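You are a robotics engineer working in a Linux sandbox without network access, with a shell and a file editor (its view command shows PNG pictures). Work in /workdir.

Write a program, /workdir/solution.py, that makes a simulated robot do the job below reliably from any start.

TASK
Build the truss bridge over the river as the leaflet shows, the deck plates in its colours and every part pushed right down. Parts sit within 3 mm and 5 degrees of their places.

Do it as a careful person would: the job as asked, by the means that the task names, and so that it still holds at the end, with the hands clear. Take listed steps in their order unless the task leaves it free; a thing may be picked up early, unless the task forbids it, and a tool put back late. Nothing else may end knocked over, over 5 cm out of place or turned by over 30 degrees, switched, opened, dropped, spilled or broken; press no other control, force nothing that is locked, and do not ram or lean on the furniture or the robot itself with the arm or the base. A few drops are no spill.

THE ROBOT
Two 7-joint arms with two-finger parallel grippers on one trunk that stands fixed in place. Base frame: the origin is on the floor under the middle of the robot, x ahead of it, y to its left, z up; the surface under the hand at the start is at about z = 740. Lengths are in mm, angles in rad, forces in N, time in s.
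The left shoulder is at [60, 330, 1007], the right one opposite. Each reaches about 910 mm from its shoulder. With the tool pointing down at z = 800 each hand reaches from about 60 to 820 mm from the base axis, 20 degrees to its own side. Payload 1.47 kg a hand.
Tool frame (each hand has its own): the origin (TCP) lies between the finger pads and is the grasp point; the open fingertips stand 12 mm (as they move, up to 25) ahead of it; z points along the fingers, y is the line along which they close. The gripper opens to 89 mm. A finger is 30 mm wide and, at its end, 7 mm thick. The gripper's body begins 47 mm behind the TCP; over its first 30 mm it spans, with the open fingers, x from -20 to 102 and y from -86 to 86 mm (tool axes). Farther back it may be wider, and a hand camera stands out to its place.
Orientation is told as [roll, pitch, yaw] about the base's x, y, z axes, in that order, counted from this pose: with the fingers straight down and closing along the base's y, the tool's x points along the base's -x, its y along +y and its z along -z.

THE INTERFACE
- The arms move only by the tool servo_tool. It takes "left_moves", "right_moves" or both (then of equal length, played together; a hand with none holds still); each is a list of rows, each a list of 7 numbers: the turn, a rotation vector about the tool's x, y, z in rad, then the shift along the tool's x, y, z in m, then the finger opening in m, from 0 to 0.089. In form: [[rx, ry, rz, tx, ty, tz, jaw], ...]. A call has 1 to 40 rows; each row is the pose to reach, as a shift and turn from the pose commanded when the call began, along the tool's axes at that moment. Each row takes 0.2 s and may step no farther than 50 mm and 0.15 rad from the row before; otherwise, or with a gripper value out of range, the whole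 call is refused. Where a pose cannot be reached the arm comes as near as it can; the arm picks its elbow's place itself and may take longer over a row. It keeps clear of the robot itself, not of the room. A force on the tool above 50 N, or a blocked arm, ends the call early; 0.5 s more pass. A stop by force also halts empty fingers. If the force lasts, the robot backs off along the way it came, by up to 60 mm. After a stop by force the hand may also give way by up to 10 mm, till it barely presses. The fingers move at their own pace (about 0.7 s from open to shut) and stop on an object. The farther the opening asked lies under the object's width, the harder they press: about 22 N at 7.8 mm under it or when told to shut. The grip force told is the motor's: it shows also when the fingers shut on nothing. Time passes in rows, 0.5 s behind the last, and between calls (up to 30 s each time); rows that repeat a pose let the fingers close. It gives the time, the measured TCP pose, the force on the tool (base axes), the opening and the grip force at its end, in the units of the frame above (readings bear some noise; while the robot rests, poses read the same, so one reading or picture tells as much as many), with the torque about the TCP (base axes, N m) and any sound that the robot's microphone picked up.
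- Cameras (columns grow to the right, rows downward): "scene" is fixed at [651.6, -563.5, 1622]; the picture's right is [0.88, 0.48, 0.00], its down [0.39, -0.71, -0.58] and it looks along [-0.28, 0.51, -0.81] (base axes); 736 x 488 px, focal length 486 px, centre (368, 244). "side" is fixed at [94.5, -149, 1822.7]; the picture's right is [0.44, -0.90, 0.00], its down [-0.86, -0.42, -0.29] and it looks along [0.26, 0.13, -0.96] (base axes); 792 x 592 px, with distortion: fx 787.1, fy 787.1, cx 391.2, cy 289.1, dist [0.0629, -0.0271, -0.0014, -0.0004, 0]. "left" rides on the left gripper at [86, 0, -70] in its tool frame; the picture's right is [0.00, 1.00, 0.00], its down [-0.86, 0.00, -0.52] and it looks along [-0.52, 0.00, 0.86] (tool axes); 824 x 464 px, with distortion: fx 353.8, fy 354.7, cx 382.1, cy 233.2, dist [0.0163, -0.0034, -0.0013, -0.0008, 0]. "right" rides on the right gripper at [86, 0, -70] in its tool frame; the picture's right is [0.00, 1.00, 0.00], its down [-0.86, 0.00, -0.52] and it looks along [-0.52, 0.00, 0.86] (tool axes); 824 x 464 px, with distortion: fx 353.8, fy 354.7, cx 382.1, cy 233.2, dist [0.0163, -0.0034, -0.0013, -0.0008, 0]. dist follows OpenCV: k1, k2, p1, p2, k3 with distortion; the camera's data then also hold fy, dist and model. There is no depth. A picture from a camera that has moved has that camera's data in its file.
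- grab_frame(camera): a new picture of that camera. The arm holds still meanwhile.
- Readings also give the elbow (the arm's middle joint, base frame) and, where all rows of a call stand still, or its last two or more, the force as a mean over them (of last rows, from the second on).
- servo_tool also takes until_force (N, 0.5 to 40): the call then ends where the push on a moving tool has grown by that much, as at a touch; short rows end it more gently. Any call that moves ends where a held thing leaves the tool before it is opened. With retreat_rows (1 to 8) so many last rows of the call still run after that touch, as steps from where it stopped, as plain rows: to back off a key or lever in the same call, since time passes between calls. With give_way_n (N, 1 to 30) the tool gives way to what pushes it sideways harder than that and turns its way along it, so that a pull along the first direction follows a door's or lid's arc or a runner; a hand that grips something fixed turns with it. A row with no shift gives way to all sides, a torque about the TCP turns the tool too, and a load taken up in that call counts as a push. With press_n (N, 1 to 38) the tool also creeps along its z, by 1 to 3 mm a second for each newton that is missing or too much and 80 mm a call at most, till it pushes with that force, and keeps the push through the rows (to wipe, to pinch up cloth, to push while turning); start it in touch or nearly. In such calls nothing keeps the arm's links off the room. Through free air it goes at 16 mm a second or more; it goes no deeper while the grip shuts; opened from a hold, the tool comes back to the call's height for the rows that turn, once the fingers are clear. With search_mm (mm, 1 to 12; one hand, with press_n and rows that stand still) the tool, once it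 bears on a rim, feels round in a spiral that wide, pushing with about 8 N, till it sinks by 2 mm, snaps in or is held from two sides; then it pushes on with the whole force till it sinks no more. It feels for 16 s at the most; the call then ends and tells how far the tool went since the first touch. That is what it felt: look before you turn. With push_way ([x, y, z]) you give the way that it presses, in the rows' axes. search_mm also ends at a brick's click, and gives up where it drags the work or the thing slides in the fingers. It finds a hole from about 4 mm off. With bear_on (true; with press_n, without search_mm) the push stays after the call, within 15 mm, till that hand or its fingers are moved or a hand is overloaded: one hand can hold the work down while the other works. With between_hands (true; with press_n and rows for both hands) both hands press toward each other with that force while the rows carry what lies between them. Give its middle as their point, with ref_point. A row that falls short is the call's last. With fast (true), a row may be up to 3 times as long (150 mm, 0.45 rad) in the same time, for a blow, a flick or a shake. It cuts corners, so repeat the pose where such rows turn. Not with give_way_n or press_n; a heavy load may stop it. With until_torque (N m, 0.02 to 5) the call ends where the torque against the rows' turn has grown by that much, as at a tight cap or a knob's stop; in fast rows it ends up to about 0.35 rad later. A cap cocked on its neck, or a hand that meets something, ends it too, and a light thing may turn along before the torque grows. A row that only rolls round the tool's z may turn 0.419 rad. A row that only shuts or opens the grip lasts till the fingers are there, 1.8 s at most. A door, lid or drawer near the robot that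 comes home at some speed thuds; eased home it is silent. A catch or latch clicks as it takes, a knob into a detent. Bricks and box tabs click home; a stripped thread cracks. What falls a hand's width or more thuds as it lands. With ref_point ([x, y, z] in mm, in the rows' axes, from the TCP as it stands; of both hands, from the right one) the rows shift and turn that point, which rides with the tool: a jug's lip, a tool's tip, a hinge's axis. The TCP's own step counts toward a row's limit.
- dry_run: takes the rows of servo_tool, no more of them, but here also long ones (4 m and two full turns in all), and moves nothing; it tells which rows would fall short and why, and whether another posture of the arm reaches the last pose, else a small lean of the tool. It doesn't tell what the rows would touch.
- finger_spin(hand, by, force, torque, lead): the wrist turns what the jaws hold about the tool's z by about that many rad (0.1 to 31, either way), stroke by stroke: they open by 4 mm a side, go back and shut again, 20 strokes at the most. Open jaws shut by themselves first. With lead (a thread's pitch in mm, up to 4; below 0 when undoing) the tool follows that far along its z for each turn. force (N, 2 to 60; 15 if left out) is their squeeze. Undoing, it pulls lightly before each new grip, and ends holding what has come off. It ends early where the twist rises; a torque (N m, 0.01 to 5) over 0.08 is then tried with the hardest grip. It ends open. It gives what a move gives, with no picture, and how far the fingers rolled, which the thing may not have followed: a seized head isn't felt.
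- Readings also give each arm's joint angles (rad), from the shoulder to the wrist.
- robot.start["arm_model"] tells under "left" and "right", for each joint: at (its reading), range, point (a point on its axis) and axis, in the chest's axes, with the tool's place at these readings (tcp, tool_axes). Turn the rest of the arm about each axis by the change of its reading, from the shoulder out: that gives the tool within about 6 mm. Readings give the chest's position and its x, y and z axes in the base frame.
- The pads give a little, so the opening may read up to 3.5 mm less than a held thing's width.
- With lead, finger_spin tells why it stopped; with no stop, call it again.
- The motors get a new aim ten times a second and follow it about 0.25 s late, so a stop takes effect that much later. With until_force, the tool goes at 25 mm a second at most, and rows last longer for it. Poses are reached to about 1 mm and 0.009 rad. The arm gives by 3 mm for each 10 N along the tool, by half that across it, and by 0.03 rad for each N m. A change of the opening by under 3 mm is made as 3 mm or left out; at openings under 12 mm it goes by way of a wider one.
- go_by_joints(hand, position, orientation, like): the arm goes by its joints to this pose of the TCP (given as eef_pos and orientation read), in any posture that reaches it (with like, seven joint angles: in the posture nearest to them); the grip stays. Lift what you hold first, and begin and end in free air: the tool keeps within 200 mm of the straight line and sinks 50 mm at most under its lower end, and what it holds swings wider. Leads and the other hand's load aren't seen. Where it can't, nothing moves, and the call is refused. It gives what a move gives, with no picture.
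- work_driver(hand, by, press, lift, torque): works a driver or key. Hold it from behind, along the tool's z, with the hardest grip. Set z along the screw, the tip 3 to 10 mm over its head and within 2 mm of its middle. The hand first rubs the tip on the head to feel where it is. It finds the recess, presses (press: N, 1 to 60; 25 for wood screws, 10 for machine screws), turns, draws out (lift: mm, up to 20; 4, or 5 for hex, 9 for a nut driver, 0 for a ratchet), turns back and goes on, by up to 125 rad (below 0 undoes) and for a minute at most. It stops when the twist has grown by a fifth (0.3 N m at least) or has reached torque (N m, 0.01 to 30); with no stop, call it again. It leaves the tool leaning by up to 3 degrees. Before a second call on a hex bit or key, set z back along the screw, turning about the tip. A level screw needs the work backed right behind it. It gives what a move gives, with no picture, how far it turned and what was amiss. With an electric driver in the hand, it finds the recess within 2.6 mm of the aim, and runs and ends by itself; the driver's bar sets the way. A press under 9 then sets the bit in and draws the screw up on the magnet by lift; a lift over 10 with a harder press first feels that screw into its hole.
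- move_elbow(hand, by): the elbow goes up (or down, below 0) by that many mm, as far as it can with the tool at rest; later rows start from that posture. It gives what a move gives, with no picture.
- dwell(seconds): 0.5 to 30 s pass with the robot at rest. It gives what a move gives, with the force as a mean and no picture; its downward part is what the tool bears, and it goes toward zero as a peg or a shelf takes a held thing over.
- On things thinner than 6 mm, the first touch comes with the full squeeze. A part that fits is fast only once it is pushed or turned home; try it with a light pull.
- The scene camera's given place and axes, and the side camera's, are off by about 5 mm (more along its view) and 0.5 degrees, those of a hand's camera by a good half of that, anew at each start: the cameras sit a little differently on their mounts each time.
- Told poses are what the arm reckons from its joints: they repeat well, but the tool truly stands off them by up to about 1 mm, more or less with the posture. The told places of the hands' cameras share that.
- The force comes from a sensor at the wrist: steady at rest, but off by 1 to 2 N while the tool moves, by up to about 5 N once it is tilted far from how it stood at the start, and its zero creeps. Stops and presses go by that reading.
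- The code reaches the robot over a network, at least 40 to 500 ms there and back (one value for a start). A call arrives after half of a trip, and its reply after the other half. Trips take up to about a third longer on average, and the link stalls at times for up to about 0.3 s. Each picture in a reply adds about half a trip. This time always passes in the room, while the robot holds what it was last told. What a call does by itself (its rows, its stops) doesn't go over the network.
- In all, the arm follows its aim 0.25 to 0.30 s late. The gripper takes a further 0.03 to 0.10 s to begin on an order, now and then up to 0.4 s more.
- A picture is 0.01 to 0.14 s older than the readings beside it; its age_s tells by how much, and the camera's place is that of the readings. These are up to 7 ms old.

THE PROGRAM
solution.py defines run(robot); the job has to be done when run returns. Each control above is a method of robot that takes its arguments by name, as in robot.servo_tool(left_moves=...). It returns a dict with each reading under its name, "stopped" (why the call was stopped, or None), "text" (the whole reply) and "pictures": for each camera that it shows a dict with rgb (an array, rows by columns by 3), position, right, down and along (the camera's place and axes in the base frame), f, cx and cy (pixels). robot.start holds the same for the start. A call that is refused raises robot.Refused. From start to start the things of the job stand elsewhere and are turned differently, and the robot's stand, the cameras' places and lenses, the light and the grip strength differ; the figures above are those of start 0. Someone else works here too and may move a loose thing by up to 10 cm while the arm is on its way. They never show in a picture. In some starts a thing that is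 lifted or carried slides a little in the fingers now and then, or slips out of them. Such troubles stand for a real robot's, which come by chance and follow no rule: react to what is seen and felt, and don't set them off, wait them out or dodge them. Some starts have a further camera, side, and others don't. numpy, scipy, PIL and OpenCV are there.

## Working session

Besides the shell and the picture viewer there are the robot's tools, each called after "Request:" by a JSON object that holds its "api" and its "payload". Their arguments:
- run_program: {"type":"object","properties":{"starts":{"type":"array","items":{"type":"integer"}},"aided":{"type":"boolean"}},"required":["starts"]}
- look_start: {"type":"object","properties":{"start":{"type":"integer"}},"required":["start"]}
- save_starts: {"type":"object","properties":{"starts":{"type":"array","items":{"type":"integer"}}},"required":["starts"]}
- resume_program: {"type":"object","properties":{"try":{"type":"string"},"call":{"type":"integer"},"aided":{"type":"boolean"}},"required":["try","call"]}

Start 0 reads:
t: 0.0
left_eef_pos: [439.2, 144.3, 1032.0]
left_orientation: [0.0, 0.002, 0.0]
left_wrist_force: [0.0, 0.0, 0.0]
left_torque: [0.0, 0.0, 0.0]
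left_opening: 88.8
left_finger_force: 0.0
left_joint angles: [0.703, -0.194, -0.227, 2.054, -0.045, 1.278, -2.648]
left_elbow: [63.1, 343.0, 1303.9]
right_eef_pos: [411.7, -211.7, 1085.5]
right_orientation: [0.0, 0.0, 0.001]
right_wrist_force: [0.0, 0.0, 0.0]
right_torque: [0.0, 0.0, 0.0]
right_opening: 88.8
right_finger_force: 0.0
right_joint angles: [1.381, -0.574, -0.777, 2.044, -0.391, 1.534, -2.435]
right_elbow: [72.1, -462.9, 1273.1]
chest position: [0.1, 0.2, 1007.0]
chest axes: [[1.0, 0.0004, 0.0], [-0.0004, 1.0, 0.0], [0.0, 0.0, 1.0]]
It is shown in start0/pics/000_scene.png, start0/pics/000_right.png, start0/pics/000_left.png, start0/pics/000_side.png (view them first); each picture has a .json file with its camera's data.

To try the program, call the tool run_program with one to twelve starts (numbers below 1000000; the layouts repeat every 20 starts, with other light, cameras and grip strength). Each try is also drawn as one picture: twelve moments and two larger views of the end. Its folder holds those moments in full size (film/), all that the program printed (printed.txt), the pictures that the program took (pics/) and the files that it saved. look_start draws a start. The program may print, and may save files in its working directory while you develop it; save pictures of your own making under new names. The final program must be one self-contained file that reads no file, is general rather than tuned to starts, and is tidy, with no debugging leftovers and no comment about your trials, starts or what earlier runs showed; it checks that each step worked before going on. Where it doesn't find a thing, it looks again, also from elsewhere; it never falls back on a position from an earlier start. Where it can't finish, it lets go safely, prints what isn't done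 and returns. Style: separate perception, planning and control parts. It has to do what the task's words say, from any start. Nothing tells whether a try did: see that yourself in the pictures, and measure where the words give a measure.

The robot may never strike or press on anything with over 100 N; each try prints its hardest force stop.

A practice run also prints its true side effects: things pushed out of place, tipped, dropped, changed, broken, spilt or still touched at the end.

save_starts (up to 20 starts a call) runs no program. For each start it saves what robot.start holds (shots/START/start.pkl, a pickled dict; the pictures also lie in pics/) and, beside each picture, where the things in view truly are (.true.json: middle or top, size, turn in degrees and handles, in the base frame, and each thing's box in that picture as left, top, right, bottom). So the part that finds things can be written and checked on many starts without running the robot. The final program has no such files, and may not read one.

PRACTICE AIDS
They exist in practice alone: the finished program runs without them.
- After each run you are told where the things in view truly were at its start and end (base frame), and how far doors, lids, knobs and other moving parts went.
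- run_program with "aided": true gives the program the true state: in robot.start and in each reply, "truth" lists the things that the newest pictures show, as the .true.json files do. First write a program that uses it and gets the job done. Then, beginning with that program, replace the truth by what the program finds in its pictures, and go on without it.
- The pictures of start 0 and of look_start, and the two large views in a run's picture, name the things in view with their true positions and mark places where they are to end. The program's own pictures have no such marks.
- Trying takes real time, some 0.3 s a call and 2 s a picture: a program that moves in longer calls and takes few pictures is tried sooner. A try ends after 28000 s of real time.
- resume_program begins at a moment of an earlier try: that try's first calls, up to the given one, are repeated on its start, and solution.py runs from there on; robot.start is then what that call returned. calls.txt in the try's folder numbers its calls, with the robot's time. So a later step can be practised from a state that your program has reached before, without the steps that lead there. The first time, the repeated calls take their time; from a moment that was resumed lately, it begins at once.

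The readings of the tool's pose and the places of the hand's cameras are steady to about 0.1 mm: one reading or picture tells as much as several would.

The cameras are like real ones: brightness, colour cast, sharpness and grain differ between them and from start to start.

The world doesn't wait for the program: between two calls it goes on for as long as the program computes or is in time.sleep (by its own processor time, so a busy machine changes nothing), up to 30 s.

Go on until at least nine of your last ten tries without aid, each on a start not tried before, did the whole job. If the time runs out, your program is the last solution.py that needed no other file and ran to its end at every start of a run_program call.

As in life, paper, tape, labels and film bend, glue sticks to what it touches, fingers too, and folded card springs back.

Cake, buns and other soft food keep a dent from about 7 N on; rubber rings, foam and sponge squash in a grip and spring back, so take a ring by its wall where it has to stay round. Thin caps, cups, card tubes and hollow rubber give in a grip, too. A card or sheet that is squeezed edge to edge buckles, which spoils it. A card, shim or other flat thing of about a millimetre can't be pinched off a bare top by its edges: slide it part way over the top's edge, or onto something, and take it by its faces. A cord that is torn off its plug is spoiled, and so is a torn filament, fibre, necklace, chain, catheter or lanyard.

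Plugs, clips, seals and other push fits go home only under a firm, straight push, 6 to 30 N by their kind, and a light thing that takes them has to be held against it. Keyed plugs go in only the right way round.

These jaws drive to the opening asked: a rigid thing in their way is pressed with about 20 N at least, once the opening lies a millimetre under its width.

```bash
cd /workdir; ls -laR . | head -50; cat start0/pics/*.json; nproc; free -g; python3 -c "import cv2, scipy, numpy; print(cv2.__version__, scipy.__version__, numpy.__version__)"; python3 --version
```

```text
.:
total 16
drwxr-xr-x  4 agent agent 4096 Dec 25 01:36 .
drwxr-xr-x 22 root  root  4096 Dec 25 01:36 ..
drwxr-xr-x  2 agent agent 4096 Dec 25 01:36 pics
drwxr-xr-x  3 agent agent 4096 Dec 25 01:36 start0

./pics:
total 8
drwxr-xr-x 2 agent agent 4096 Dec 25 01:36 .
drwxr-xr-x 4 agent agent 4096 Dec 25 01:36 ..

./start0:
total 12
drwxr-xr-x 3 agent agent 4096 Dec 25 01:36 .
drwxr-xr-x 4 agent agent 4096 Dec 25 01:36 ..
drwxr-xr-x 2 agent agent 4096 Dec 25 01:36 pics

./start0/pics:
total 2328
drwxr-xr-x 2 agent agent   4096 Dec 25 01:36 .
drwxr-xr-x 3 agent agent   4096 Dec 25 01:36 ..
-rw-r--r-- 1 agent agent    272 Jan  1  1970 000_left.json
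-rw-r--r-- 1 agent agent 492214 Jan  1  1970 000_left.png
-rw-r--r-- 1 agent agent    273 Jan  1  1970 000_right.json
-rw-r--r-- 1 agent agent 583630 Jan  1  1970 000_right.png
-rw-r--r-- 1 agent agent    195 Jan  1  1970 000_scene.json
-rw-r--r-- 1 agent agent 517142 Jan  1  1970 000_scene.png
-rw-r--r-- 1 agent agent    276 Jan  1  1970 000_side.json
-rw-r--r-- 1 agent agent 756612 Jan  1  1970 000_side.png
{"position": [352.2, 143.7, 1101.9], "right": [-0.0017, 1.0, 0.0009], "down": [0.8573, 0.001, 0.5149], "along": [0.5149, 0.0017, -0.8573], "f": 353.8, "cx": 382.1, "cy": 233.2, "fy": 354.7, "dist": [0.0163, -0.0034, -0.0013, -0.0008, 0], "model": "radial", "age_s": 0.042}{"position": [325.2, -213.1, 1155.4], "right": [-0.0017, 1.0, 0.0009], "down": [0.8559, 0.0011, 0.5171], "along": [0.5171, 0.0016, -0.8559], "f": 353.8, "cx": 382.1, "cy": 233.2, "fy": 354.7, "dist": [0.0163, -0.0034, -0.0013, -0.0008, 0], "model": "radial", "age_s": 0.03}{"position": [651.6, -563.5, 1622.0], "right": [0.8795, 0.476, 0.0], "down": [0.3866, -0.7143, -0.5834], "along": [-0.2777, 0.5131, -0.8122], "f": 486.0, "cx": 368.0, "cy": 244.0, "age_s": 0.099}{"position": [94.5, -149.0, 1822.7], "right": [0.4383, -0.8988, 0.0], "down": [-0.8615, -0.4201, -0.2853], "along": [0.2564, 0.1251, -0.9584], "f": 787.1, "cx": 391.2, "cy": 289.1, "fy": 787.1, "dist": [0.0629, -0.0271, -0.0014, -0.0004, 0], "model": "radial", "age_s": 0.061}2
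               total        used        free      shared  buff/cache   available
Mem:               3           0           3           0           0           3
Swap:              0           0           0
4.12.0 1.16.1 2.3.5
Python 3.13.15
```

View /workdir/start0/pics/000_scene.png

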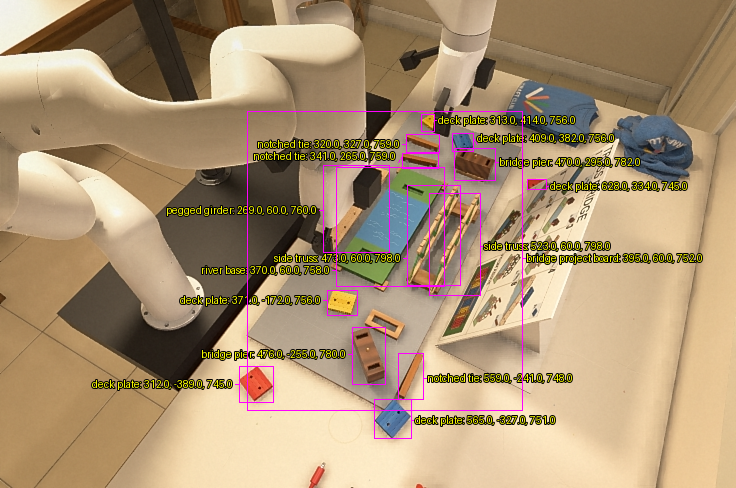

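View /workdir/start0/pics/000_side.png

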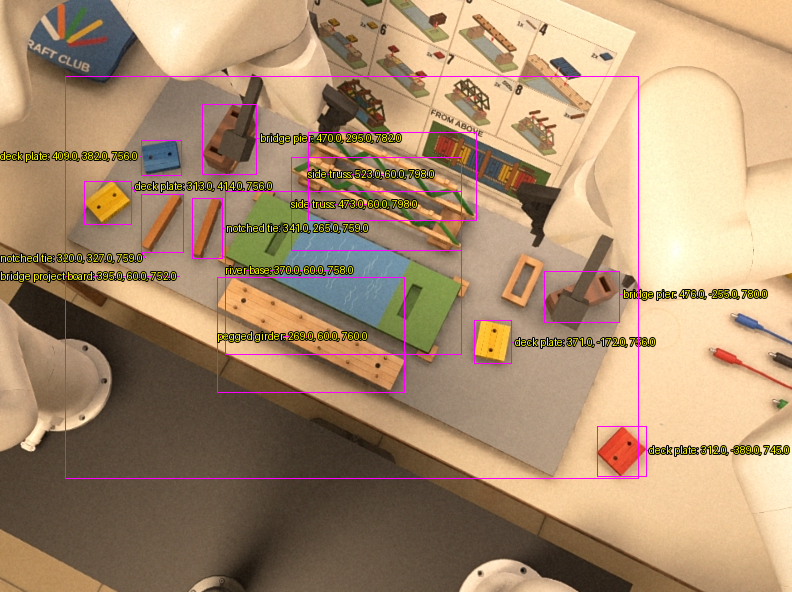

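View /workdir/start0/pics/000_left.png

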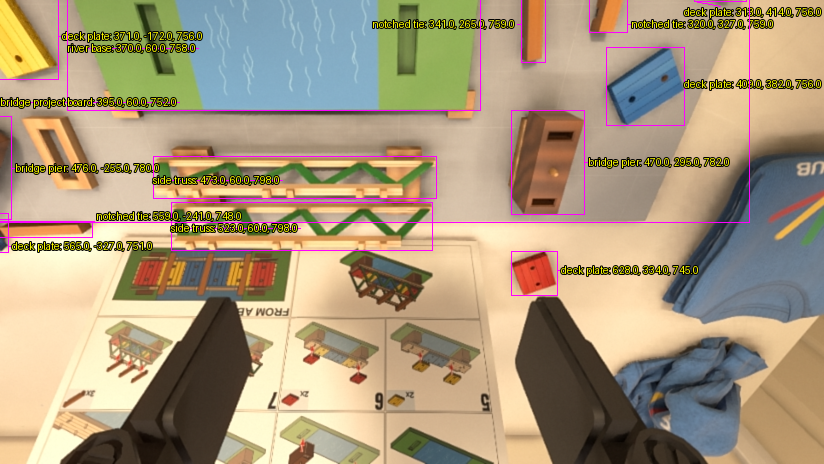

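View /workdir/start0/pics/000_right.png

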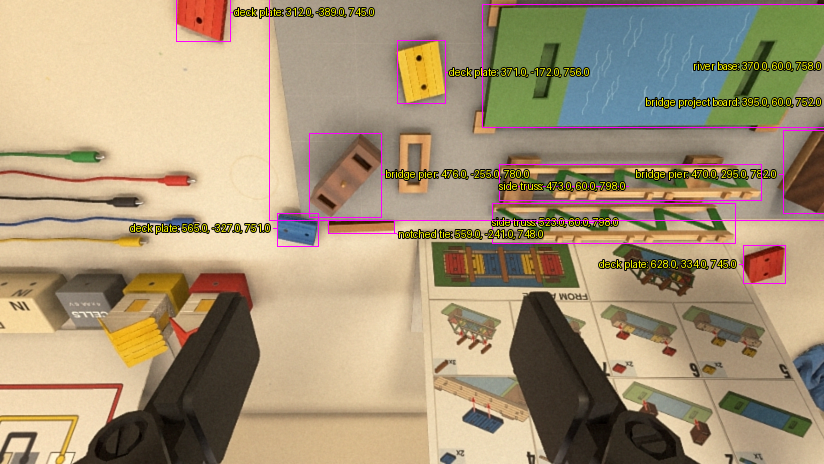

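Request:
{"api": "save_starts", "payload": {"starts": [0,1,2,3,4,5,6,7,8,9,10,11,12,13,14,15,16,17,18,19]}}

```text
shots/0: start.pkl, pics/000_scene.true.json, pics/000_right.true.json, pics/000_left.true.json, pics/000_side.true.json
shots/1: start.pkl, pics/000_scene.true.json, pics/000_right.true.json, pics/000_left.true.json, pics/000_side.true.json
shots/2: start.pkl, pics/000_scene.true.json, pics/000_right.true.json, pics/000_left.true.json, pics/000_side.true.json
shots/3: start.pkl, pics/000_scene.true.json, pics/000_right.true.json, pics/000_left.true.json, pics/000_side.true.json
shots/4: start.pkl, pics/000_scene.true.json, pics/000_right.true.json, pics/000_left.true.json, pics/000_side.true.json
shots/5: start.pkl, pics/000_scene.true.json, pics/000_right.true.json, pics/000_left.true.json, pics/000_side.true.json
shots/6: start.pkl, pics/000_scene.true.json, pics/000_right.true.json, pics/000_left.true.json, pics/000_side.true.json
shots/7: start.pkl, pics/000_scene.true.json, pics/000_right.true.json, pics/000_left.true.json, pics/000_side.true.json
shots/8: start.pkl, pics/000_scene.true.json, pics/000_right.true.json, pics/000_left.true.json, pics/000_side.true.json
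shots/9: start.pkl, pics/000_scene.true.json, pics/000_right.true.json, pics/000_left.true.json, pics/000_side.true.json
shots/10: start.pkl, pics/000_scene.true.json, pics/000_right.true.json, pics/000_left.true.json, pics/000_side.true.json
shots/11: start.pkl, pics/000_scene.true.json, pics/000_right.true.json, pics/000_left.true.json, pics/000_side.true.json
shots/12: start.pkl, pics/000_scene.true.json, pics/000_right.true.json, pics/000_left.true.json, pics/000_side.true.json
shots/13: start.pkl, pics/000_scene.true.json, pics/000_right.true.json, pics/000_left.true.json, pics/000_side.true.json
shots/14: start.pkl, pics/000_scene.true.json, pics/000_right.true.json, pics/000_left.true.json, pics/000_side.true.json
shots/15: start.pkl, pics/000_scene.true.json, pics/000_right.true.json, pics/000_left.true.json, pics/000_side.true.json
shots/16: start.pkl, pics/000_scene.true.json, pics/000_right.true.json, pics/000_left.true.json, pics/000_side.true.json
shots/17: start.pkl, pics/000_scene.true.json, pics/000_right.true.json, pics/000_left.true.json, pics/000_side.true.json
shots/18: start.pkl, pics/000_scene.true.json, pics/000_right.true.json, pics/000_left.true.json, pics/000_side.true.json
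shots/19: start.pkl, pics/000_scene.true.json, pics/000_right.true.json, pics/000_left.true.json, pics/000_side.true.json
```

```bash
cd /workdir; ls -R shots/0 shots/1; cat shots/0/pics/000_scene.true.json; echo; python3 -c "
import pickle
s=pickle.load(open('shots/0/start.pkl','rb'))
for k,v in s.items():
    if k=='pictures':
        for c,p in v.items(): print(c,{a:(b if a!='rgb' else b.shape) for a,b in p.items()})
    else: print(k,':',v)
"
```

```text
shots/0:
pics
start.pkl

shots/0/pics:
000_left.json
000_left.png
000_left.true.json
000_right.json
000_right.png
000_right.true.json
000_scene.json
000_scene.png
000_scene.true.json
000_side.json
000_side.png
000_side.true.json

shots/1:
pics
start.pkl

shots/1/pics:
000_left.json
000_left.png
000_left.true.json
000_right.json
000_right.png
000_right.true.json
000_scene.json
000_scene.png
000_scene.true.json
000_side.json
000_side.png
000_side.true.json
{"time_s": 0.0, "things": [{"name": "bridge pier", "centre": [470.0, 295.0, 782.0], "size": [32.0, 88.0, 58.0], "yaw": -90.0, "tilt": 0, "foot_top_z": [753.0, 811.0], "box": [454, 148, 495, 180]}, {"name": "bridge pier", "centre": [476.0, -255.0, 780.0], "size": [32.0, 88.0, 58.0], "yaw": -132.0, "tilt": 0, "foot_top_z": [751.0, 809.0], "box": [352, 327, 385, 384]}, {"name": "pegged girder", "centre": [269.0, 60.0, 760.0], "size": [270.0, 46.0, 18.0], "yaw": -90.0, "tilt": 0, "foot_top_z": [751.0, 769.0], "box": [323, 165, 389, 252]}, {"name": "deck plate", "centre": [312.0, -389.0, 745.0], "size": [42.0, 50.0, 10.0], "yaw": 70.0, "tilt": 0, "foot_top_z": [740.0, 750.0], "box": [239, 366, 273, 402]}, {"name": "deck plate", "centre": [313.0, 414.0, 756.0], "size": [42.0, 50.0, 10.0], "yaw": 69.0, "tilt": 0, "foot_top_z": [751.0, 761.0], "box": [421, 114, 434, 131]},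 {"name": "deck plate", "centre": [409.0, 382.0, 756.0], "size": [42.0, 50.0, 10.0], "yaw": 38.0, "tilt": 0, "foot_top_z": [751.0, 761.0], "box": [452, 133, 473, 151]}, {"name": "deck plate", "centre": [565.0, -327.0, 751.0], "size": [42.0, 50.0, 10.0], "yaw": 166.0, "tilt": 18, "foot_top_z": [740.0, 762.0], "box": [374, 399, 411, 438]}, {"name": "deck plate", "centre": [371.0, -172.0, 756.0], "size": [42.0, 50.0, 10.0], "yaw": 104.0, "tilt": 0, "foot_top_z": [751.0, 761.0], "box": [327, 290, 357, 315]}, {"name": "deck plate", "centre": [628.0, 334.0, 745.0], "size": [42.0, 50.0, 10.0], "yaw": 116.0, "tilt": 0, "foot_top_z": [740.0, 750.0], "box": [527, 179, 546, 189]}, {"name": "side truss", "centre": [473.0, 60.0, 798.0], "size": [270.0, 6.0, 92.0], "yaw": -90.0, "tilt": 0, "foot_top_z": [752.0, 844.0], "box": [407, 185, 460, 285]}, {"name": "side truss", "centre": [523.0, 60.0, 798.0], "size": [270.0, 6.0, 92.0], "yaw": -90.0, "tilt": 0, "foot_top_z": [752.0, 844.0], "box": [429, 193, 480, 295]}, {"name": "notched tie", "centre": [341.0, 265.0, 759.0], "size": [12.0, 88.0, 16.0], "yaw": 101.0, "tilt": 0, "foot_top_z": [751.0, 767.0], "box": [402, 153, 438, 168]}, {"name": "notched tie", "centre": [320.0, 327.0, 759.0], "size": [12.0, 88.0, 16.0], "yaw": -90.0, "tilt": 0, "foot_top_z": [751.0, 767.0], "box": [406, 134, 439, 152]}, {"name": "notched tie", "centre": [559.0, -241.0, 748.0], "size": [12.0, 88.0, 16.0], "yaw": 2.0, "tilt": 0, "foot_top_z": [740.0, 756.0], "box": [398, 353, 423, 399]}, {"name": "river base", "centre": [370.0, 60.0, 758.0], "size": [320.0, 110.0, 14.0], "yaw": -90.0, "tilt": 0, "foot_top_z": [751.0, 765.0], "box": [336, 167, 444, 286]}, {"name": "bridge project board", "centre": [395.0, 60.0, 752.0], "size": [760.0, 310.0, 24.0], "yaw": -90.0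, "tilt": 0, "foot_top_z": [740.0, 764.0], "box": [247, 111, 522, 410]}]}
stopped : None
text : t: 0.0
left_eef_pos: [439.2, 144.3, 1032.0]
left_orientation: [0.0, 0.002, 0.0]
left_wrist_force: [0.0, 0.0, 0.0]
left_torque: [0.0, 0.0, 0.0]
left_opening: 88.8
left_finger_force: 0.0
left_joint angles: [0.703, -0.194, -0.227, 2.054, -0.045, 1.278, -2.648]
left_elbow: [63.1, 343.0, 1303.9]
right_eef_pos: [411.7, -211.7, 1085.5]
right_orientation: [0.0, 0.0, 0.001]
right_wrist_force: [0.0, 0.0, 0.0]
right_torque: [0.0, 0.0, 0.0]
right_opening: 88.8
right_finger_force: 0.0
right_joint angles: [1.381, -0.574, -0.777, 2.044, -0.391, 1.534, -2.435]
right_elbow: [72.1, -462.9, 1273.1]
chest position: [0.1, 0.2, 1007.0]
chest axes: [[1.0, 0.0004, 0.0], [-0.0004, 1.0, 0.0], [0.0, 0.0, 1.0]]
t : 0.0
left_eef_pos : [439.2, 144.3, 1032.0]
left_orientation : [0.0, 0.002, 0.0]
left_wrist_force : [0.0, 0.0, 0.0]
left_torque : [0.0, 0.0, 0.0]
left_opening : 88.8
left_finger_force : 0.0
left_joint angles : [0.703, -0.194, -0.227, 2.054, -0.045, 1.278, -2.648]
left_elbow : [63.1, 343.0, 1303.9]
right_eef_pos : [411.7, -211.7, 1085.5]
right_orientation : [0.0, 0.0, 0.001]
right_wrist_force : [0.0, 0.0, 0.0]
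right_torque : [0.0, 0.0, 0.0]
right_opening : 88.8
right_finger_force : 0.0
right_joint angles : [1.381, -0.574, -0.777, 2.044, -0.391, 1.534, -2.435]
right_elbow : [72.1, -462.9, 1273.1]
chest position : [0.1, 0.2, 1007.0]
chest axes : [[1.0, 0.0004, 0.0], [-0.0004, 1.0, 0.0], [0.0, 0.0, 1.0]]
scene {'position': array([ 651.6, -563.5, 1622. ]), 'right': array([0.8795, 0.476 , 0.    ]), 'down': array([ 0.3866, -0.7143, -0.5834]), 'along': array([-0.2777,  0.5131, -0.8122]), 'f': 486.0, 'cx': 368.0, 'cy': 244.0, 'age_s': 0.099, 'rgb': (488, 736, 3)}
right {'position': array([ 325.2, -213.1, 1155.4]), 'right': array([-1.7e-03,  1.0e+00,  9.0e-04]), 'down': array([0.8559, 0.0011, 0.5171]), 'along': array([ 0.5171,  0.0016, -0.8559]), 'f': 353.8, 'cx': 382.1, 'cy': 233.2, 'fy': 354.7, 'dist': array([ 0.0163, -0.0034, -0.0013, -0.0008,  0.    ]), 'model': 'radial', 'age_s': 0.03, 'rgb': (464, 824, 3)}
left {'position': array([ 352.2,  143.7, 1101.9]), 'right': array([-1.7e-03,  1.0e+00,  9.0e-04]), 'down': array([0.8573, 0.001 , 0.5149]), 'along': array([ 0.5149,  0.0017, -0.8573]), 'f': 353.8, 'cx': 382.1, 'cy': 233.2, 'fy': 354.7, 'dist': array([ 0.0163, -0.0034, -0.0013, -0.0008,  0.    ]), 'model': 'radial', 'age_s': 0.042, 'rgb': (464, 824, 3)}
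side {'position': array([  94.5, -149. , 1822.7]), 'right': array([ 0.4383, -0.8988,  0.    ]), 'down': array([-0.8615, -0.4201, -0.2853]), 'along': array([ 0.2564,  0.1251, -0.9584]), 'f': 787.1, 'cx': 391.2, 'cy': 289.1, 'fy': 787.1, 'dist': array([ 0.0629, -0.0271, -0.0014, -0.0004,  0.    ]), 'model': 'radial', 'age_s': 0.061, 'rgb': (592, 792, 3)}
arm_model : {'left': {'at': [0.70354, -0.19391, -0.22654, 2.05495, -0.04468, 1.2781, -2.64732], 'range': [[-3.05433, 3.05433], [-2.02458, 2.05949], [-3.05433, 3.05433], [-0.05236, 3.15905], [-3.05433, 3.05433], [-1.65806, 3.10669], [-3.05433, 3.05433]], 'point': [[60.0, 330.0, 0.0], [60.0, 330.0, 0.0], [16.9, 366.5, 287.5], [62.8, 343.1, 297.4], [372.8, 180.0, 272.0], [372.8, 180.0, 272.0], [439.5, 144.0, 174.8]], 'axis': [[0.0, 0.0, -1.0], [0.6469, 0.7626, 0.0], [0.147, -0.1247, -0.9812], [0.4623, 0.8857, -0.0433], [-0.8424, 0.4539, 0.2905], [0.4742, 0.8804, -0.0006], [0.0021, -0.0004, 1.0]], 'slides': [False, False, False, False, False, False, False], 'tcp': [439.2, 144.1, 25.0], 'tool_axes': [[-1.0, -0.0003, 0.0021], [-0.0003, 1.0, 0.0004], [-0.0021, 0.0004, -1.0]]}, 'right': {'at': [1.38125, -0.57509, -0.77667, 2.04308, -0.39165, 1.53414, -2.43543], 'range': [[-3.05433, 3.05433], [-2.02458, 2.05949], [-3.05433, 3.05433], [-0.05236, 3.15905], [-3.05433, 3.05433], [-1.65806, 3.10669], [-3.05433, 3.05433]], 'point': [[60.0, -330.0, 0.0], [60.0, -330.0, 0.0], [30.0, -486.5, 245.9], [72.0, -462.6, 266.2], [353.5, -261.1, 325.4], [353.5, -261.1, 325.4], [411.4, -211.8, 228.4]], 'axis': [[0.0, 0.0, 1.0], [-0.9821, 0.1884, 0.0], [-0.1024, -0.5342, 0.8392], [-0.5897, 0.712, 0.3812], [0.76, 0.6489, -0.0363], [-0.6494, 0.7605, -0.0004], [0.0005, 0.0, -1.0]], 'slides': [False, False, False, False, False, False, False], 'tcp': [411.4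, -211.8, 78.6], 'tool_axes': [[-1.0, -0.0005, -0.0005], [-0.0005, 1.0, 0.0], [0.0005, 0.0, -1.0]]}}
```

```bash
cd /workdir; cat > tools_truth.py <<'E'
import json,glob,pickle
def truth(s):
    T={}
    for f in glob.glob(f'shots/{s}/pics/*.true.json'):
        for t in json.load(open(f))['things']:
            T[(t['name'],tuple(t['centre']))]=t
    return [T[k] for k in sorted(T)]
if __name__=='__main__':
    for s in range(20):
        st=pickle.load(open(f'shots/{s}/start.pkl','rb'))
        print('== start',s,list(st['pictures']),st['left_eef_pos'],st['right_eef_pos'],st['chest position'])
        for t in truth(s):
            print('   ',t['name'],t['centre'],t['size'],t['yaw'],t['tilt'],t['foot_top_z'],[k for k in t if k not in('name','centre','size','yaw','tilt','foot_top_z','box')])
E
python3 tools_truth.py | sed 's/\.0//g; s/\[\]//'
```

```text
== start 0 ['scene', 'right', 'left', 'side'] [439.2, 144.3, 1032] [411.7, -211.7, 1085.5] [0.1, 0.2, 1007]
    bridge pier [470, 295, 782] [32, 88, 58] -90 0 [753, 811] 
    bridge pier [476, -255, 780] [32, 88, 58] -132 0 [751, 809] 
    bridge project board [395, 60, 752] [760, 310, 24] -90 0 [740, 764] 
    deck plate [312, -389, 745] [42, 50, 10] 70 0 [740, 750] 
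    deck plate [313, 414, 756] [42, 50, 10] 69 0 [751, 761] 
    deck plate [371, -172, 756] [42, 50, 10] 104 0 [751, 761] 
    deck plate [409, 382, 756] [42, 50, 10] 38 0 [751, 761] 
    deck plate [565, -327, 751] [42, 50, 10] 166 18 [740, 762] 
    deck plate [628, 334, 745] [42, 50, 10] 116 0 [740, 750] 
    notched tie [320, 327, 759] [12, 88, 16] -90 0 [751, 767] 
    notched tie [341, 265, 759] [12, 88, 16] 101 0 [751, 767] 
    notched tie [559, -241, 748] [12, 88, 16] 2 0 [740, 756] 
    pegged girder [269, 60, 760] [270, 46, 18] -90 0 [751, 769] 
    river base [370, 60, 758] [320, 110, 14] -90 0 [751, 765] 
    side truss [473, 60, 798] [270, 6, 92] -90 0 [752, 844] 
    side truss [523, 60, 798] [270, 6, 92] -90 0 [752, 844] 
== start 1 ['scene', 'right', 'left', 'side'] [436.5, 153, 993.7] [439.4, -145.7, 1061.2] [-0.1, -0.1, 1006.8]
    bridge pier [282, -210, 780] [32, 88, 58] 149 0 [751, 809] 
    bridge pier [374, 345, 780] [32, 88, 58] -176 0 [751, 809] 
    bridge project board [395, 10, 752] [760, 310, 24] -90 0 [740, 764] 
    deck plate [305, 345, 756] [42, 50, 10] -90 0 [751, 761] 
    deck plate [337, -334, 756] [42, 50, 10] 59 0 [751, 761] 
    deck plate [429, -379, 753] [42, 50, 10] 115 17 [740, 767] 
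    deck plate [443, 342, 756] [42, 50, 10] -151 0 [751, 761] 
    deck plate [560, -305, 753] [42, 50, 10] -126 15 [740, 767] 
    deck plate [586, 287, 745] [42, 50, 10] 70 0 [740, 750] 
    notched tie [320, 277, 759] [12, 88, 16] -90 0 [751, 767] 
    notched tie [346, 237, 759] [12, 88, 16] 107 0 [751, 767] 
    notched tie [370, -221, 759] [12, 88, 16] 38 0 [751, 767] 
    pegged girder [269, 10, 760] [270, 46, 18] -90 0 [751, 769] 
    river base [370, 10, 758] [320, 110, 14] -90 0 [751, 765] 
    side truss [473, 10, 798] [270, 6, 92] -90 0 [752, 844] 
    side truss [523, 10, 798] [270, 6, 92] -90 0 [752, 844] 
== start 2 ['scene', 'right', 'left', 'side'] [406.8, 221.5, 1070.5] [437.6, -152.6, 1009.9] [0.1, 0.1, 1007]
    bridge pier [264, -231, 780] [32, 88, 58] -24 0 [751, 809] 
    bridge pier [497, 259, 780] [32, 88, 58] -84 0 [751, 809] 
    bridge project board [395, 60, 752] [760, 310, 24] -90 0 [740, 764] 
    deck plate [326, 424, 756] [42, 50, 10] -100 0 [751, 761] 
    deck plate [338, -333, 752] [42, 50, 10] 84 18 [740, 764] 
    deck plate [387, -146, 756] [42, 50, 10] -49 0 [751, 761] 
    deck plate [395, 395, 756] [42, 50, 10] -90 0 [751, 761] 
    deck plate [426, -310, 756] [42, 50, 10] 89 0 [751, 761] 
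    deck plate [521, 421, 756] [42, 50, 10] 40 0 [751, 761] 
    notched tie [250, -336, 748] [12, 88, 16] 72 0 [740, 756] 
    notched tie [320, 278, 759] [12, 88, 16] -90 0 [751, 767] 
    notched tie [320, 327, 759] [12, 88, 16] -90 0 [751, 767] 
    pegged girder [269, 60, 760] [270, 46, 18] -90 0 [751, 769] 
    river base [370, 60, 758] [320, 110, 14] -90 0 [751, 765] 
    side truss [473, 60, 798] [270, 6, 92] -90 0 [752, 844] 
    side truss [523, 60, 798] [270, 6, 92] -90 0 [752, 844] 
== start 3 ['scene', 'right', 'left', 'side'] [384.8, 77.2, 1078.1] [424.3, -324.6, 1020.7] [-0.1, -0, 1007.2]
    bridge pier [489, -462, 769] [32, 88, 58] -127 0 [740, 798] 
    bridge pier [564, 243, 780] [32, 88, 58] 96 0 [751, 809] 
    bridge project board [445, -40, 752] [760, 310, 24] -90 0 [740, 764] 
    deck plate [281, -342, 754] [42, 50, 10] 64 16 [740, 767] 
    deck plate [341, 279, 756] [42, 50, 10] 170 0 [751, 761] 
    deck plate [376, -450, 745] [42, 50, 10] -88 0 [740, 750] 
    deck plate [445, 295, 756] [42, 50, 10] -90 0 [751, 761] 
    deck plate [515, -346, 756] [42, 50, 10] 31 0 [751, 761] 
    deck plate [528, 313, 756] [42, 50, 10] 83 0 [751, 761] 
    notched tie [370, 178, 759] [12, 88, 16] -90 0 [751, 767] 
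    notched tie [495, 149, 759] [12, 88, 16] 77 0 [751, 767] 
    notched tie [577, -251, 759] [12, 88, 16] -178 0 [751, 767] 
    pegged girder [319, -40, 760] [270, 46, 18] -90 0 [751, 769] 
    river base [420, -40, 758] [320, 110, 14] -90 0 [751, 765] 
    side truss [523, -40, 798] [270, 6, 92] -90 0 [752, 844] 
    side truss [573, -40, 798] [270, 6, 92] -90 0 [752, 844] 
== start 4 ['scene', 'right', 'left', 'side'] [424, 185, 1057.4] [349.9, -176.4, 1097.8] [0, 0.1, 1006.9]
    bridge pier [318, 288, 780] [32, 88, 58] 81 0 [751, 809] 
    bridge pier [539, -244, 781] [32, 88, 58] -95 3 [750, 811] 
    bridge project board [395, 10, 752] [760, 310, 24] -90 0 [740, 764] 
    deck plate [283, -349, 756] [42, 50, 10] -4 0 [751, 761] 
    deck plate [305, 345, 756] [42, 50, 10] -90 0 [751, 761] 
    deck plate [339, -237, 756] [42, 50, 10] -65 0 [751, 761] 
    deck plate [382, -431, 745] [42, 50, 10] 37 0 [740, 750] 
    deck plate [412, 386, 756] [42, 50, 10] -75 0 [751, 761] 
    deck plate [532, 387, 756] [42, 50, 10] -132 0 [751, 761] 
    notched tie [244, -293, 759] [12, 88, 16] 83 0 [751, 767] 
    notched tie [320, 228, 759] [12, 88, 16] -90 0 [751, 767] 
    notched tie [323, 191, 759] [12, 88, 16] 91 0 [751, 767] 
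    pegged girder [269, 10, 760] [270, 46, 18] -90 0 [751, 769] 
    river base [370, 10, 758] [320, 110, 14] -90 0 [751, 765] 
    side truss [473, 10, 798] [270, 6, 92] -90 0 [752, 844] 
    side truss [523, 10, 798] [270, 6, 92] -90 0 [752, 844] 
== start 5 ['scene', 'right', 'left', 'side'] [482.6, 229.2, 989.2] [444.3, -129.5, 993.1] [-0, -0, 1007.2]
    bridge pier [467, -354, 770] [32, 88, 58] -146 2 [739, 800] 
    bridge pier [546, 341, 780] [32, 88, 58] -93 0 [751, 809] 
    bridge project board [395, 60, 752] [760, 310, 24] -90 0 [740, 764] 
    deck plate [305, 395, 756] [42, 50, 10] -90 0 [751, 761] 
    deck plate [370, -383, 745] [42, 50, 10] -159 0 [740, 750] 
    deck plate [383, 361, 756] [42, 50, 10] -112 0 [751, 761] 
    deck plate [400, -193, 756] [42, 50, 10] -23 0 [751, 761] 
    deck plate [466, 439, 756] [42, 50, 10] -75 0 [751, 761] 
    deck plate [507, -241, 756] [42, 50, 10] -77 0 [751, 761] 
    notched tie [272, -354, 748] [12, 88, 16] -56 0 [740, 756] 
    notched tie [306, 276, 759] [12, 88, 16] 122 0 [751, 767] 
    notched tie [454, 251, 759] [12, 88, 16] 107 0 [751, 767] 
    pegged girder [234, 80, 758] [270, 46, 18] -90 25 [740, 776] 
    river base [370, 60, 758] [320, 110, 14] -90 0 [751, 765] 
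    side truss [473, 60, 798] [270, 6, 92] -90 0 [752, 844] 
    side truss [523, 60, 798] [270, 6, 92] -90 0 [752, 844] 
== start 6 ['scene', 'right', 'left', 'side'] [388.3, 50.7, 1080.1] [421.2, -328.2, 1058.9] [0.2, -0, 1007]
    bridge pier [367, -266, 767] [32, 88, 58] -40 90 [751, 783] 
    bridge pier [409, 262, 767] [32, 88, 58] -87 90 [751, 783] 
    bridge project board [395, -40, 752] [760, 310, 24] -90 0 [740, 764] 
    deck plate [250, -484, 745] [42, 50, 10] 12 0 [740, 750] 
    deck plate [305, 295, 756] [42, 50, 10] -90 0 [751, 761] 
    deck plate [400, 338, 756] [42, 50, 10] -41 0 [751, 761] 
    deck plate [421, -489, 745] [42, 50, 10] -3 0 [740, 750] 
    deck plate [518, 299, 756] [42, 50, 10] 134 0 [751, 761] 
    deck plate [541, -373, 756] [42, 50, 10] 156 0 [751, 761] 
    notched tie [299, 223, 759] [12, 88, 16] -76 0 [751, 767] 
    notched tie [378, 150, 759] [12, 88, 16] 84 0 [751, 767] 
    notched tie [486, -460, 754] [12, 88, 16] -168 8 [740, 767] 
    pegged girder [269, -40, 760] [270, 46, 18] -90 0 [751, 769] 
    river base [370, -40, 758] [320, 110, 14] -90 0 [751, 765] 
    side truss [473, -40, 798] [270, 6, 92] -90 0 [752, 844] 
    side truss [523, -40, 798] [270, 6, 92] -90 0 [752, 844] 
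== start 7 ['scene', 'right', 'left', 'side'] [442, 136.3, 1035.6] [430.3, -172, 1039.4] [0, -0, 1007]
    bridge pier [484, -151, 767] [32, 88, 58] -59 90 [751, 783] 
    bridge pier [502, 188, 780] [32, 88, 58] -83 0 [751, 809] 
    bridge project board [395, 10, 752] [760, 310, 24] -90 0 [740, 764] 
    deck plate [275, 378, 756] [42, 50, 10] -37 0 [751, 761] 
    deck plate [325, -337, 756] [42, 50, 10] 148 0 [751, 761] 
    deck plate [395, 345, 756] [42, 50, 10] -90 0 [751, 761] 
    deck plate [484, -433, 745] [42, 50, 10] -106 0 [740, 750] 
    deck plate [561, -281, 753] [42, 50, 10] -30 16 [740, 766] 
    deck plate [650, 352, 745] [42, 50, 10] -162 0 [740, 750] 
    notched tie [341, 228, 759] [12, 88, 16] -94 0 [751, 767] 
    notched tie [348, -227, 759] [12, 88, 16] -176 0 [751, 767] 
    notched tie [388, 299, 759] [12, 88, 16] 93 0 [751, 767] 
    pegged girder [269, 10, 760] [270, 46, 18] -90 0 [751, 769] 
    river base [370, 10, 758] [320, 110, 14] -90 0 [751, 765] 
    side truss [473, 10, 798] [270, 6, 92] -90 0 [752, 844] 
    side truss [523, 10, 798] [270, 6, 92] -90 0 [752, 844] 
== start 8 ['scene', 'right', 'left', 'side'] [446.8, 120.2, 1019.4] [380.1, -263.6, 1098.6] [0.1, -0.1, 1007]
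    bridge pier [445, -274, 781] [32, 88, 58] -123 2 [750, 811] 
    bridge pier [629, 228, 770] [32, 88, 58] 49 2 [739, 801] 
    bridge project board [445, -40, 752] [760, 310, 24] -90 0 [740, 764] 
    deck plate [353, -449, 745] [42, 50, 10] -2 0 [740, 750] 
    deck plate [392, 230, 756] [42, 50, 10] 2 0 [751, 761] 
    deck plate [473, -358, 756] [42, 50, 10] 34 0 [751, 761] 
    deck plate [476, 254, 756] [42, 50, 10] 178 0 [751, 761] 
    deck plate [562, 316, 756] [42, 50, 10] -36 0 [751, 761] 
    deck plate [610, -384, 752] [42, 50, 10] 0 22 [740, 765] 
    notched tie [268, -339, 748] [12, 88, 16] 10 0 [740, 756] 
    notched tie [331, 161, 759] [12, 88, 16] -173 0 [751, 767] 
    notched tie [506, 165, 759] [12, 88, 16] 79 0 [751, 767] 
    pegged girder [319, -40, 760] [270, 46, 18] -90 0 [751, 769] 
    river base [420, -40, 758] [320, 110, 14] -90 0 [751, 765] 
    side truss [523, -40, 798] [270, 6, 92] -90 0 [752, 844] 
    side truss [573, -40, 798] [270, 6, 92] -90 0 [752, 844] 
== start 9 ['scene', 'right', 'left', 'side'] [391.1, 247.4, 1081.9] [378.7, -99.1, 1085.4] [-0.1, -0.2, 1007]
    bridge pier [485, -273, 780] [32, 88, 58] 26 0 [751, 809] 
    bridge pier [603, 386, 756] [32, 88, 58] 150 90 [740, 772] 
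    bridge project board [395, 60, 752] [760, 310, 24] -90 0 [740, 764] 
    deck plate [375, 319, 756] [42, 50, 10] -180 0 [751, 761] 
    deck plate [400, -237, 756] [42, 50, 10] -10 0 [751, 761] 
    deck plate [406, -364, 745] [42, 50, 10] -73 0 [740, 750] 
    deck plate [457, 347, 756] [42, 50, 10] 81 0 [751, 761] 
    deck plate [494, 420, 756] [42, 50, 10] 18 0 [751, 761] 
    deck plate [608, -286, 745] [42, 50, 10] 164 0 [740, 750] 
    notched tie [285, -196, 759] [12, 88, 16] -47 0 [751, 767] 
    notched tie [297, 340, 759] [12, 88, 16] -71 0 [751, 767] 
    notched tie [331, 266, 759] [12, 88, 16] 77 0 [751, 767] 
    pegged girder [269, 60, 760] [270, 46, 18] -90 0 [751, 769] 
    river base [370, 60, 758] [320, 110, 14] -90 0 [751, 765] 
    side truss [473, 60, 798] [270, 6, 92] -90 0 [752, 844] 
    side truss [523, 60, 798] [270, 6, 92] -90 0 [752, 844] 
== start 10 ['scene', 'right', 'left', 'side'] [390.2, 32, 1099.1] [375.5, -271.7, 1066.9] [-0, 0.1, 1007.1]
    bridge pier [522, -513, 769] [32, 88, 58] 127 0 [740, 798] 
    bridge pier [548, 204, 780] [32, 88, 58] 168 0 [751, 809] 
    bridge project board [395, -90, 752] [760, 310, 24] -90 0 [740, 764] 
    deck plate [251, -496, 751] [42, 50, 10] 32 11 [740, 762] 
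    deck plate [277, 289, 756] [42, 50, 10] -56 0 [751, 761] 
    deck plate [368, 248, 756] [42, 50, 10] -171 0 [751, 761] 
    deck plate [394, -551, 745] [42, 50, 10] 180 0 [740, 750] 
    deck plate [446, 240, 756] [42, 50, 10] 50 0 [751, 761] 
    deck plate [474, -418, 756] [42, 50, 10] 102 0 [751, 761] 
    notched tie [246, -339, 759] [12, 88, 16] -21 0 [751, 767] 
    notched tie [347, 173, 759] [12, 88, 16] -66 0 [751, 767] 
    notched tie [360, 99, 759] [12, 88, 16] 85 0 [751, 767] 
    pegged girder [269, -90, 760] [270, 46, 18] -90 0 [751, 769] 
    river base [370, -90, 758] [320, 110, 14] -90 0 [751, 765] 
    side truss [473, -90, 798] [270, 6, 92] -90 0 [752, 844] 
    side truss [523, -90, 798] [270, 6, 92] -90 0 [752, 844] 
== start 11 ['scene', 'right', 'left', 'side'] [389.1, 250.6, 1065.8] [443.5, -132.7, 1016.3] [-0.1, -0, 1007.1]
    bridge pier [432, -183, 780] [32, 88, 58] -35 0 [751, 809] 
    bridge pier [498, 320, 780] [32, 88, 58] 175 0 [751, 809] 
    bridge project board [545, 60, 752] [760, 310, 24] -90 0 [740, 764] 
    deck plate [408, -322, 756] [42, 50, 10] 168 22 [740, 771] 
    deck plate [435, 377, 756] [42, 50, 10] -2 0 [751, 761] 
    deck plate [517, -257, 756] [42, 50, 10] 35 0 [751, 761] 
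    deck plate [571, 370, 756] [42, 50, 10] 89 0 [751, 761] 
    deck plate [672, -309, 756] [42, 50, 10] -11 0 [751, 761] 
    deck plate [806, 300, 745] [42, 50, 10] 0 0 [740, 750] 
    notched tie [561, -374, 748] [12, 88, 16] -112 0 [740, 756] 
    notched tie [568, 435, 759] [12, 88, 16] 127 0 [751, 767] 
    notched tie [655, 411, 759] [12, 88, 16] 34 0 [751, 767] 
    pegged girder [419, 60, 760] [270, 46, 18] -90 0 [751, 769] 
    river base [520, 60, 758] [320, 110, 14] -90 0 [751, 765] 
    side truss [623, 60, 798] [270, 6, 92] -90 0 [752, 844] 
    side truss [673, 60, 798] [270, 6, 92] -90 0 [752, 844] 
== start 12 ['scene', 'right', 'left', 'side'] [439.8, 144.3, 1067.3] [394.2, -242.3, 1076.5] [-0.1, 0.1, 1006.9]
    bridge pier [480, 205, 780] [32, 88, 58] -84 0 [751, 809] 
    bridge pier [546, -266, 781] [32, 88, 58] 52 3 [750, 812] 
    bridge project board [445, 10, 752] [760, 310, 24] -90 0 [740, 764] 
    deck plate [329, 347, 756] [42, 50, 10] -169 0 [751, 761] 
    deck plate [381, -271, 756] [42, 50, 10] 93 0 [751, 761] 
    deck plate [419, -440, 745] [42, 50, 10] 44 0 [740, 750] 
    deck plate [422, 377, 756] [42, 50, 10] 175 0 [751, 761] 
    deck plate [584, -362, 756] [42, 50, 10] -13 0 [751, 761] 
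    deck plate [584, 293, 756] [42, 50, 10] -22 0 [751, 761] 
    notched tie [292, -177, 759] [12, 88, 16] 47 0 [751, 767] 
    notched tie [347, 286, 759] [12, 88, 16] -81 0 [751, 767] 
    notched tie [377, 216, 759] [12, 88, 16] -60 0 [751, 767] 
    pegged girder [319, 10, 760] [270, 46, 18] -90 0 [751, 769] 
    river base [420, 10, 758] [320, 110, 14] -90 0 [751, 765] 
    side truss [523, 10, 798] [270, 6, 92] -90 0 [752, 844] 
    side truss [573, 10, 798] [270, 6, 92] -90 0 [752, 844] 
== start 13 ['scene', 'right', 'left', 'side'] [450.9, 227.4, 1074.4] [372.7, -119.9, 1080.1] [0, -0, 1006.9]
    bridge pier [534, 376, 780] [32, 88, 58] -176 0 [751, 809] 
    bridge pier [549, -219, 780] [32, 88, 58] -55 0 [751, 809] 
    bridge project board [395, 60, 752] [760, 310, 24] -90 0 [740, 764] 
    deck plate [281, 431, 756] [42, 50, 10] -146 0 [751, 761] 
    deck plate [305, -336, 752] [42, 50, 10] -76 15 [740, 763] 
    deck plate [358, 422, 756] [42, 50, 10] 136 0 [751, 761] 
    deck plate [377, -298, 756] [42, 50, 10] -163 0 [751, 761] 
    deck plate [409, -417, 745] [42, 50, 10] -170 0 [740, 750] 
    deck plate [442, 370, 756] [42, 50, 10] -169 0 [751, 761] 
    notched tie [320, 278, 759] [12, 88, 16] -90 0 [751, 767] 
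    notched tie [331, 335, 759] [12, 88, 16] -114 0 [751, 767] 
    notched tie [351, -192, 759] [12, 88, 16] -177 0 [751, 767] 
    pegged girder [258, -6, 760] [270, 46, 18] 81 0 [751, 769] 
    river base [370, 60, 758] [320, 110, 14] -90 0 [751, 765] 
    side truss [473, 60, 798] [270, 6, 92] -90 0 [752, 844] 
    side truss [523, 60, 798] [270, 6, 92] -90 0 [752, 844] 
== start 14 ['scene', 'right', 'left', 'side'] [389.4, 45.3, 1064.4] [522.1, -320.8, 1016.3] [-0, -0, 1007]
    bridge pier [391, -307, 780] [32, 88, 58] 25 0 [751, 809] 
    bridge pier [470, 195, 782] [32, 88, 58] -90 0 [753, 811] 
    bridge project board [395, -40, 752] [760, 310, 24] -90 0 [740, 764] 
    deck plate [295, -336, 756] [42, 50, 10] 38 0 [751, 761] 
    deck plate [305, 295, 756] [42, 50, 10] -90 0 [751, 761] 
    deck plate [389, -466, 745] [42, 50, 10] -142 0 [740, 750] 
    deck plate [390, 311, 756] [42, 50, 10] 6 0 [751, 761] 
    deck plate [455, 300, 756] [42, 50, 10] 171 0 [751, 761] 
    deck plate [543, -355, 756] [42, 50, 10] 54 0 [751, 761] 
    notched tie [286, -250, 759] [12, 88, 16] 116 0 [751, 767] 
    notched tie [307, 195, 759] [12, 88, 16] -45 0 [751, 767] 
    notched tie [576, 287, 746] [12, 88, 16] -179 90 [740, 752] 
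    pegged girder [253, 9, 760] [270, 46, 18] 85 0 [751, 769] 
    river base [370, -40, 758] [320, 110, 14] -90 0 [751, 765] 
    side truss [473, -40, 798] [270, 6, 92] -90 0 [752, 844] 
    side truss [523, -40, 798] [270, 6, 92] -90 0 [752, 844] 
== start 15 ['scene', 'right', 'left', 'side'] [442, 290, 1047.7] [441.5, -138.8, 1035.7] [0.2, -0, 1006.9]
    bridge pier [396, 274, 781] [32, 88, 58] 130 2 [750, 811] 
    bridge pier [560, -375, 756] [32, 88, 58] 89 90 [740, 772] 
    bridge project board [395, 60, 752] [760, 310, 24] -90 0 [740, 764] 
    deck plate [272, -393, 745] [42, 50, 10] 119 0 [740, 750] 
    deck plate [283, 407, 756] [42, 50, 10] -134 0 [751, 761] 
    deck plate [323, -165, 756] [42, 50, 10] -82 0 [751, 761] 
    deck plate [358, 360, 756] [42, 50, 10] 71 0 [751, 761] 
    deck plate [380, -314, 756] [42, 50, 10] 172 0 [751, 761] 
    deck plate [470, 419, 756] [42, 50, 10] 4 0 [751, 761] 
    notched tie [233, -244, 757] [12, 88, 16] -138 17 [740, 774] 
    notched tie [292, 275, 759] [12, 88, 16] -99 0 [751, 767] 
    notched tie [527, 344, 759] [12, 88, 16] 72 0 [751, 767] 
    pegged girder [269, 60, 760] [270, 46, 18] -90 0 [751, 769] 
    river base [370, 60, 758] [320, 110, 14] -90 0 [751, 765] 
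    side truss [473, 60, 798] [270, 6, 92] -90 0 [752, 844] 
    side truss [523, 60, 798] [270, 6, 92] -90 0 [752, 844] 
== start 16 ['scene', 'right', 'left', 'side'] [440.7, 142.1, 1053.4] [361.1, -150.4, 1089] [-0.1, -0, 1007.1]
    bridge pier [620, 245, 782] [32, 88, 58] -90 0 [753, 811] 
    bridge pier [674, -191, 780] [32, 88, 58] -165 0 [751, 809] 
    bridge project board [545, 10, 752] [760, 310, 24] -90 0 [740, 764] 
    deck plate [384, -309, 754] [42, 50, 10] -156 19 [740, 768] 
    deck plate [439, 369, 756] [42, 50, 10] 51 0 [751, 761] 
    deck plate [545, 345, 756] [42, 50, 10] -90 0 [751, 761] 
    deck plate [547, -292, 756] [42, 50, 10] -130 0 [751, 761] 
    deck plate [632, -426, 745] [42, 50, 10] 10 0 [740, 750] 
    deck plate [786, 326, 745] [42, 50, 10] -71 0 [740, 750] 
    notched tie [367, -212, 746] [12, 88, 16] 8 90 [740, 752] 
    notched tie [470, 228, 759] [12, 88, 16] -90 0 [751, 767] 
    notched tie [635, 318, 759] [12, 88, 16] -132 0 [751, 767] 
    pegged girder [398, -3, 760] [270, 46, 18] -96 0 [751, 769] 
    river base [520, 10, 758] [320, 110, 14] -90 0 [751, 765] 
    side truss [623, 10, 798] [270, 6, 92] -90 0 [752, 844] 
    side truss [673, 10, 798] [270, 6, 92] -90 0 [752, 844] 
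== start 17 ['scene', 'right', 'left', 'side'] [380.1, 264.2, 1067.8] [382.3, -83.5, 1088] [-0, 0.2, 1007]
    bridge pier [520, -175, 782] [32, 88, 58] -90 0 [753, 811] 
    bridge pier [526, 397, 780] [32, 88, 58] -5 0 [751, 809] 
    bridge project board [445, 60, 752] [760, 310, 24] -90 0 [740, 764] 
    deck plate [355, 395, 756] [42, 50, 10] -90 0 [751, 761] 
    deck plate [409, -151, 756] [42, 50, 10] -130 0 [751, 761] 
    deck plate [445, 395, 756] [42, 50, 10] -90 0 [751, 761] 
    deck plate [473, -241, 756] [42, 50, 10] -120 0 [751, 761] 
    deck plate [614, 319, 753] [42, 50, 10] 72 15 [740, 765] 
    deck plate [640, -269, 745] [42, 50, 10] -18 0 [740, 750] 
    notched tie [331, 266, 759] [12, 88, 16] 97 0 [751, 767] 
    notched tie [416, 333, 759] [12, 88, 16] -69 0 [751, 767] 
    notched tie [495, -353, 748] [12, 88, 16] 86 0 [740, 756] 
    pegged girder [319, 60, 760] [270, 46, 18] -90 0 [751, 769] 
    river base [420, 60, 758] [320, 110, 14] -90 0 [751, 765] 
    side truss [523, 60, 798] [270, 6, 92] -90 0 [752, 844] 
    side truss [573, 60, 798] [270, 6, 92] -90 0 [752, 844] 
== start 18 ['scene', 'right', 'left', 'side'] [428.4, 174.9, 1054.2] [422.2, -189.9, 1018.7] [-0.1, 0.1, 1007]
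    bridge pier [303, -290, 780] [32, 88, 58] -19 0 [751, 809] 
    bridge pier [636, 359, 769] [32, 88, 58] 19 0 [740, 798] 
    bridge project board [445, 60, 752] [760, 310, 24] -90 0 [740, 764] 
    deck plate [318, -163, 756] [42, 50, 10] -140 0 [751, 761] 
    deck plate [347, 329, 756] [42, 50, 10] 43 0 [751, 761] 
    deck plate [419, -403, 745] [42, 50, 10] -177 0 [740, 750] 
    deck plate [439, 421, 756] [42, 50, 10] -177 0 [751, 761] 
    deck plate [533, -311, 756] [42, 50, 10] -52 0 [751, 761] 
    deck plate [562, 373, 756] [42, 50, 10] 168 0 [751, 761] 
    notched tie [408, -175, 759] [12, 88, 16] 28 0 [751, 767] 
    notched tie [451, 341, 759] [12, 88, 16] -80 0 [751, 767] 
    notched tie [541, 246, 759] [12, 88, 16] 52 0 [751, 767] 
    pegged girder [319, 60, 760] [270, 46, 18] -90 0 [751, 769] 
    river base [420, 60, 758] [320, 110, 14] -90 0 [751, 765] 
    side truss [523, 60, 798] [270, 6, 92] -90 0 [752, 844] 
    side truss [573, 60, 798] [270, 6, 92] -90 0 [752, 844] 
== start 19 ['scene', 'right', 'left', 'side'] [382.3, 260.5, 1067.8] [455.1, -82.9, 1033.2] [0.2, -0, 1007]
    bridge pier [526, -308, 769] [32, 88, 58] -119 0 [740, 798] 
    bridge pier [702, 403, 756] [32, 88, 58] 164 90 [740, 772] 
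    bridge project board [495, 110, 752] [760, 310, 24] -90 0 [740, 764] 
    deck plate [349, -235, 756] [42, 50, 10] -64 0 [751, 761] 
    deck plate [405, 445, 756] [42, 50, 10] -90 0 [751, 761] 
    deck plate [481, 461, 756] [42, 50, 10] 51 0 [751, 761] 
    deck plate [522, -197, 756] [42, 50, 10] 26 0 [751, 761] 
    deck plate [566, 473, 756] [42, 50, 10] -143 0 [751, 761] 
    deck plate [606, -181, 756] [42, 50, 10] 93 0 [751, 761] 
    notched tie [405, 337, 759] [12, 88, 16] 101 0 [751, 767] 
    notched tie [471, -109, 759] [12, 88, 16] 98 0 [751, 767] 
    notched tie [490, 327, 759] [12, 88, 16] 175 0 [751, 767] 
    pegged girder [369, 110, 760] [270, 46, 18] -90 0 [751, 769] 
    river base [470, 110, 758] [320, 110, 14] -90 0 [751, 765] 
    side truss [573, 110, 798] [270, 6, 92] -90 0 [752, 844] 
    side truss [623, 110, 798] [270, 6, 92] -90 0 [752, 844] 
```

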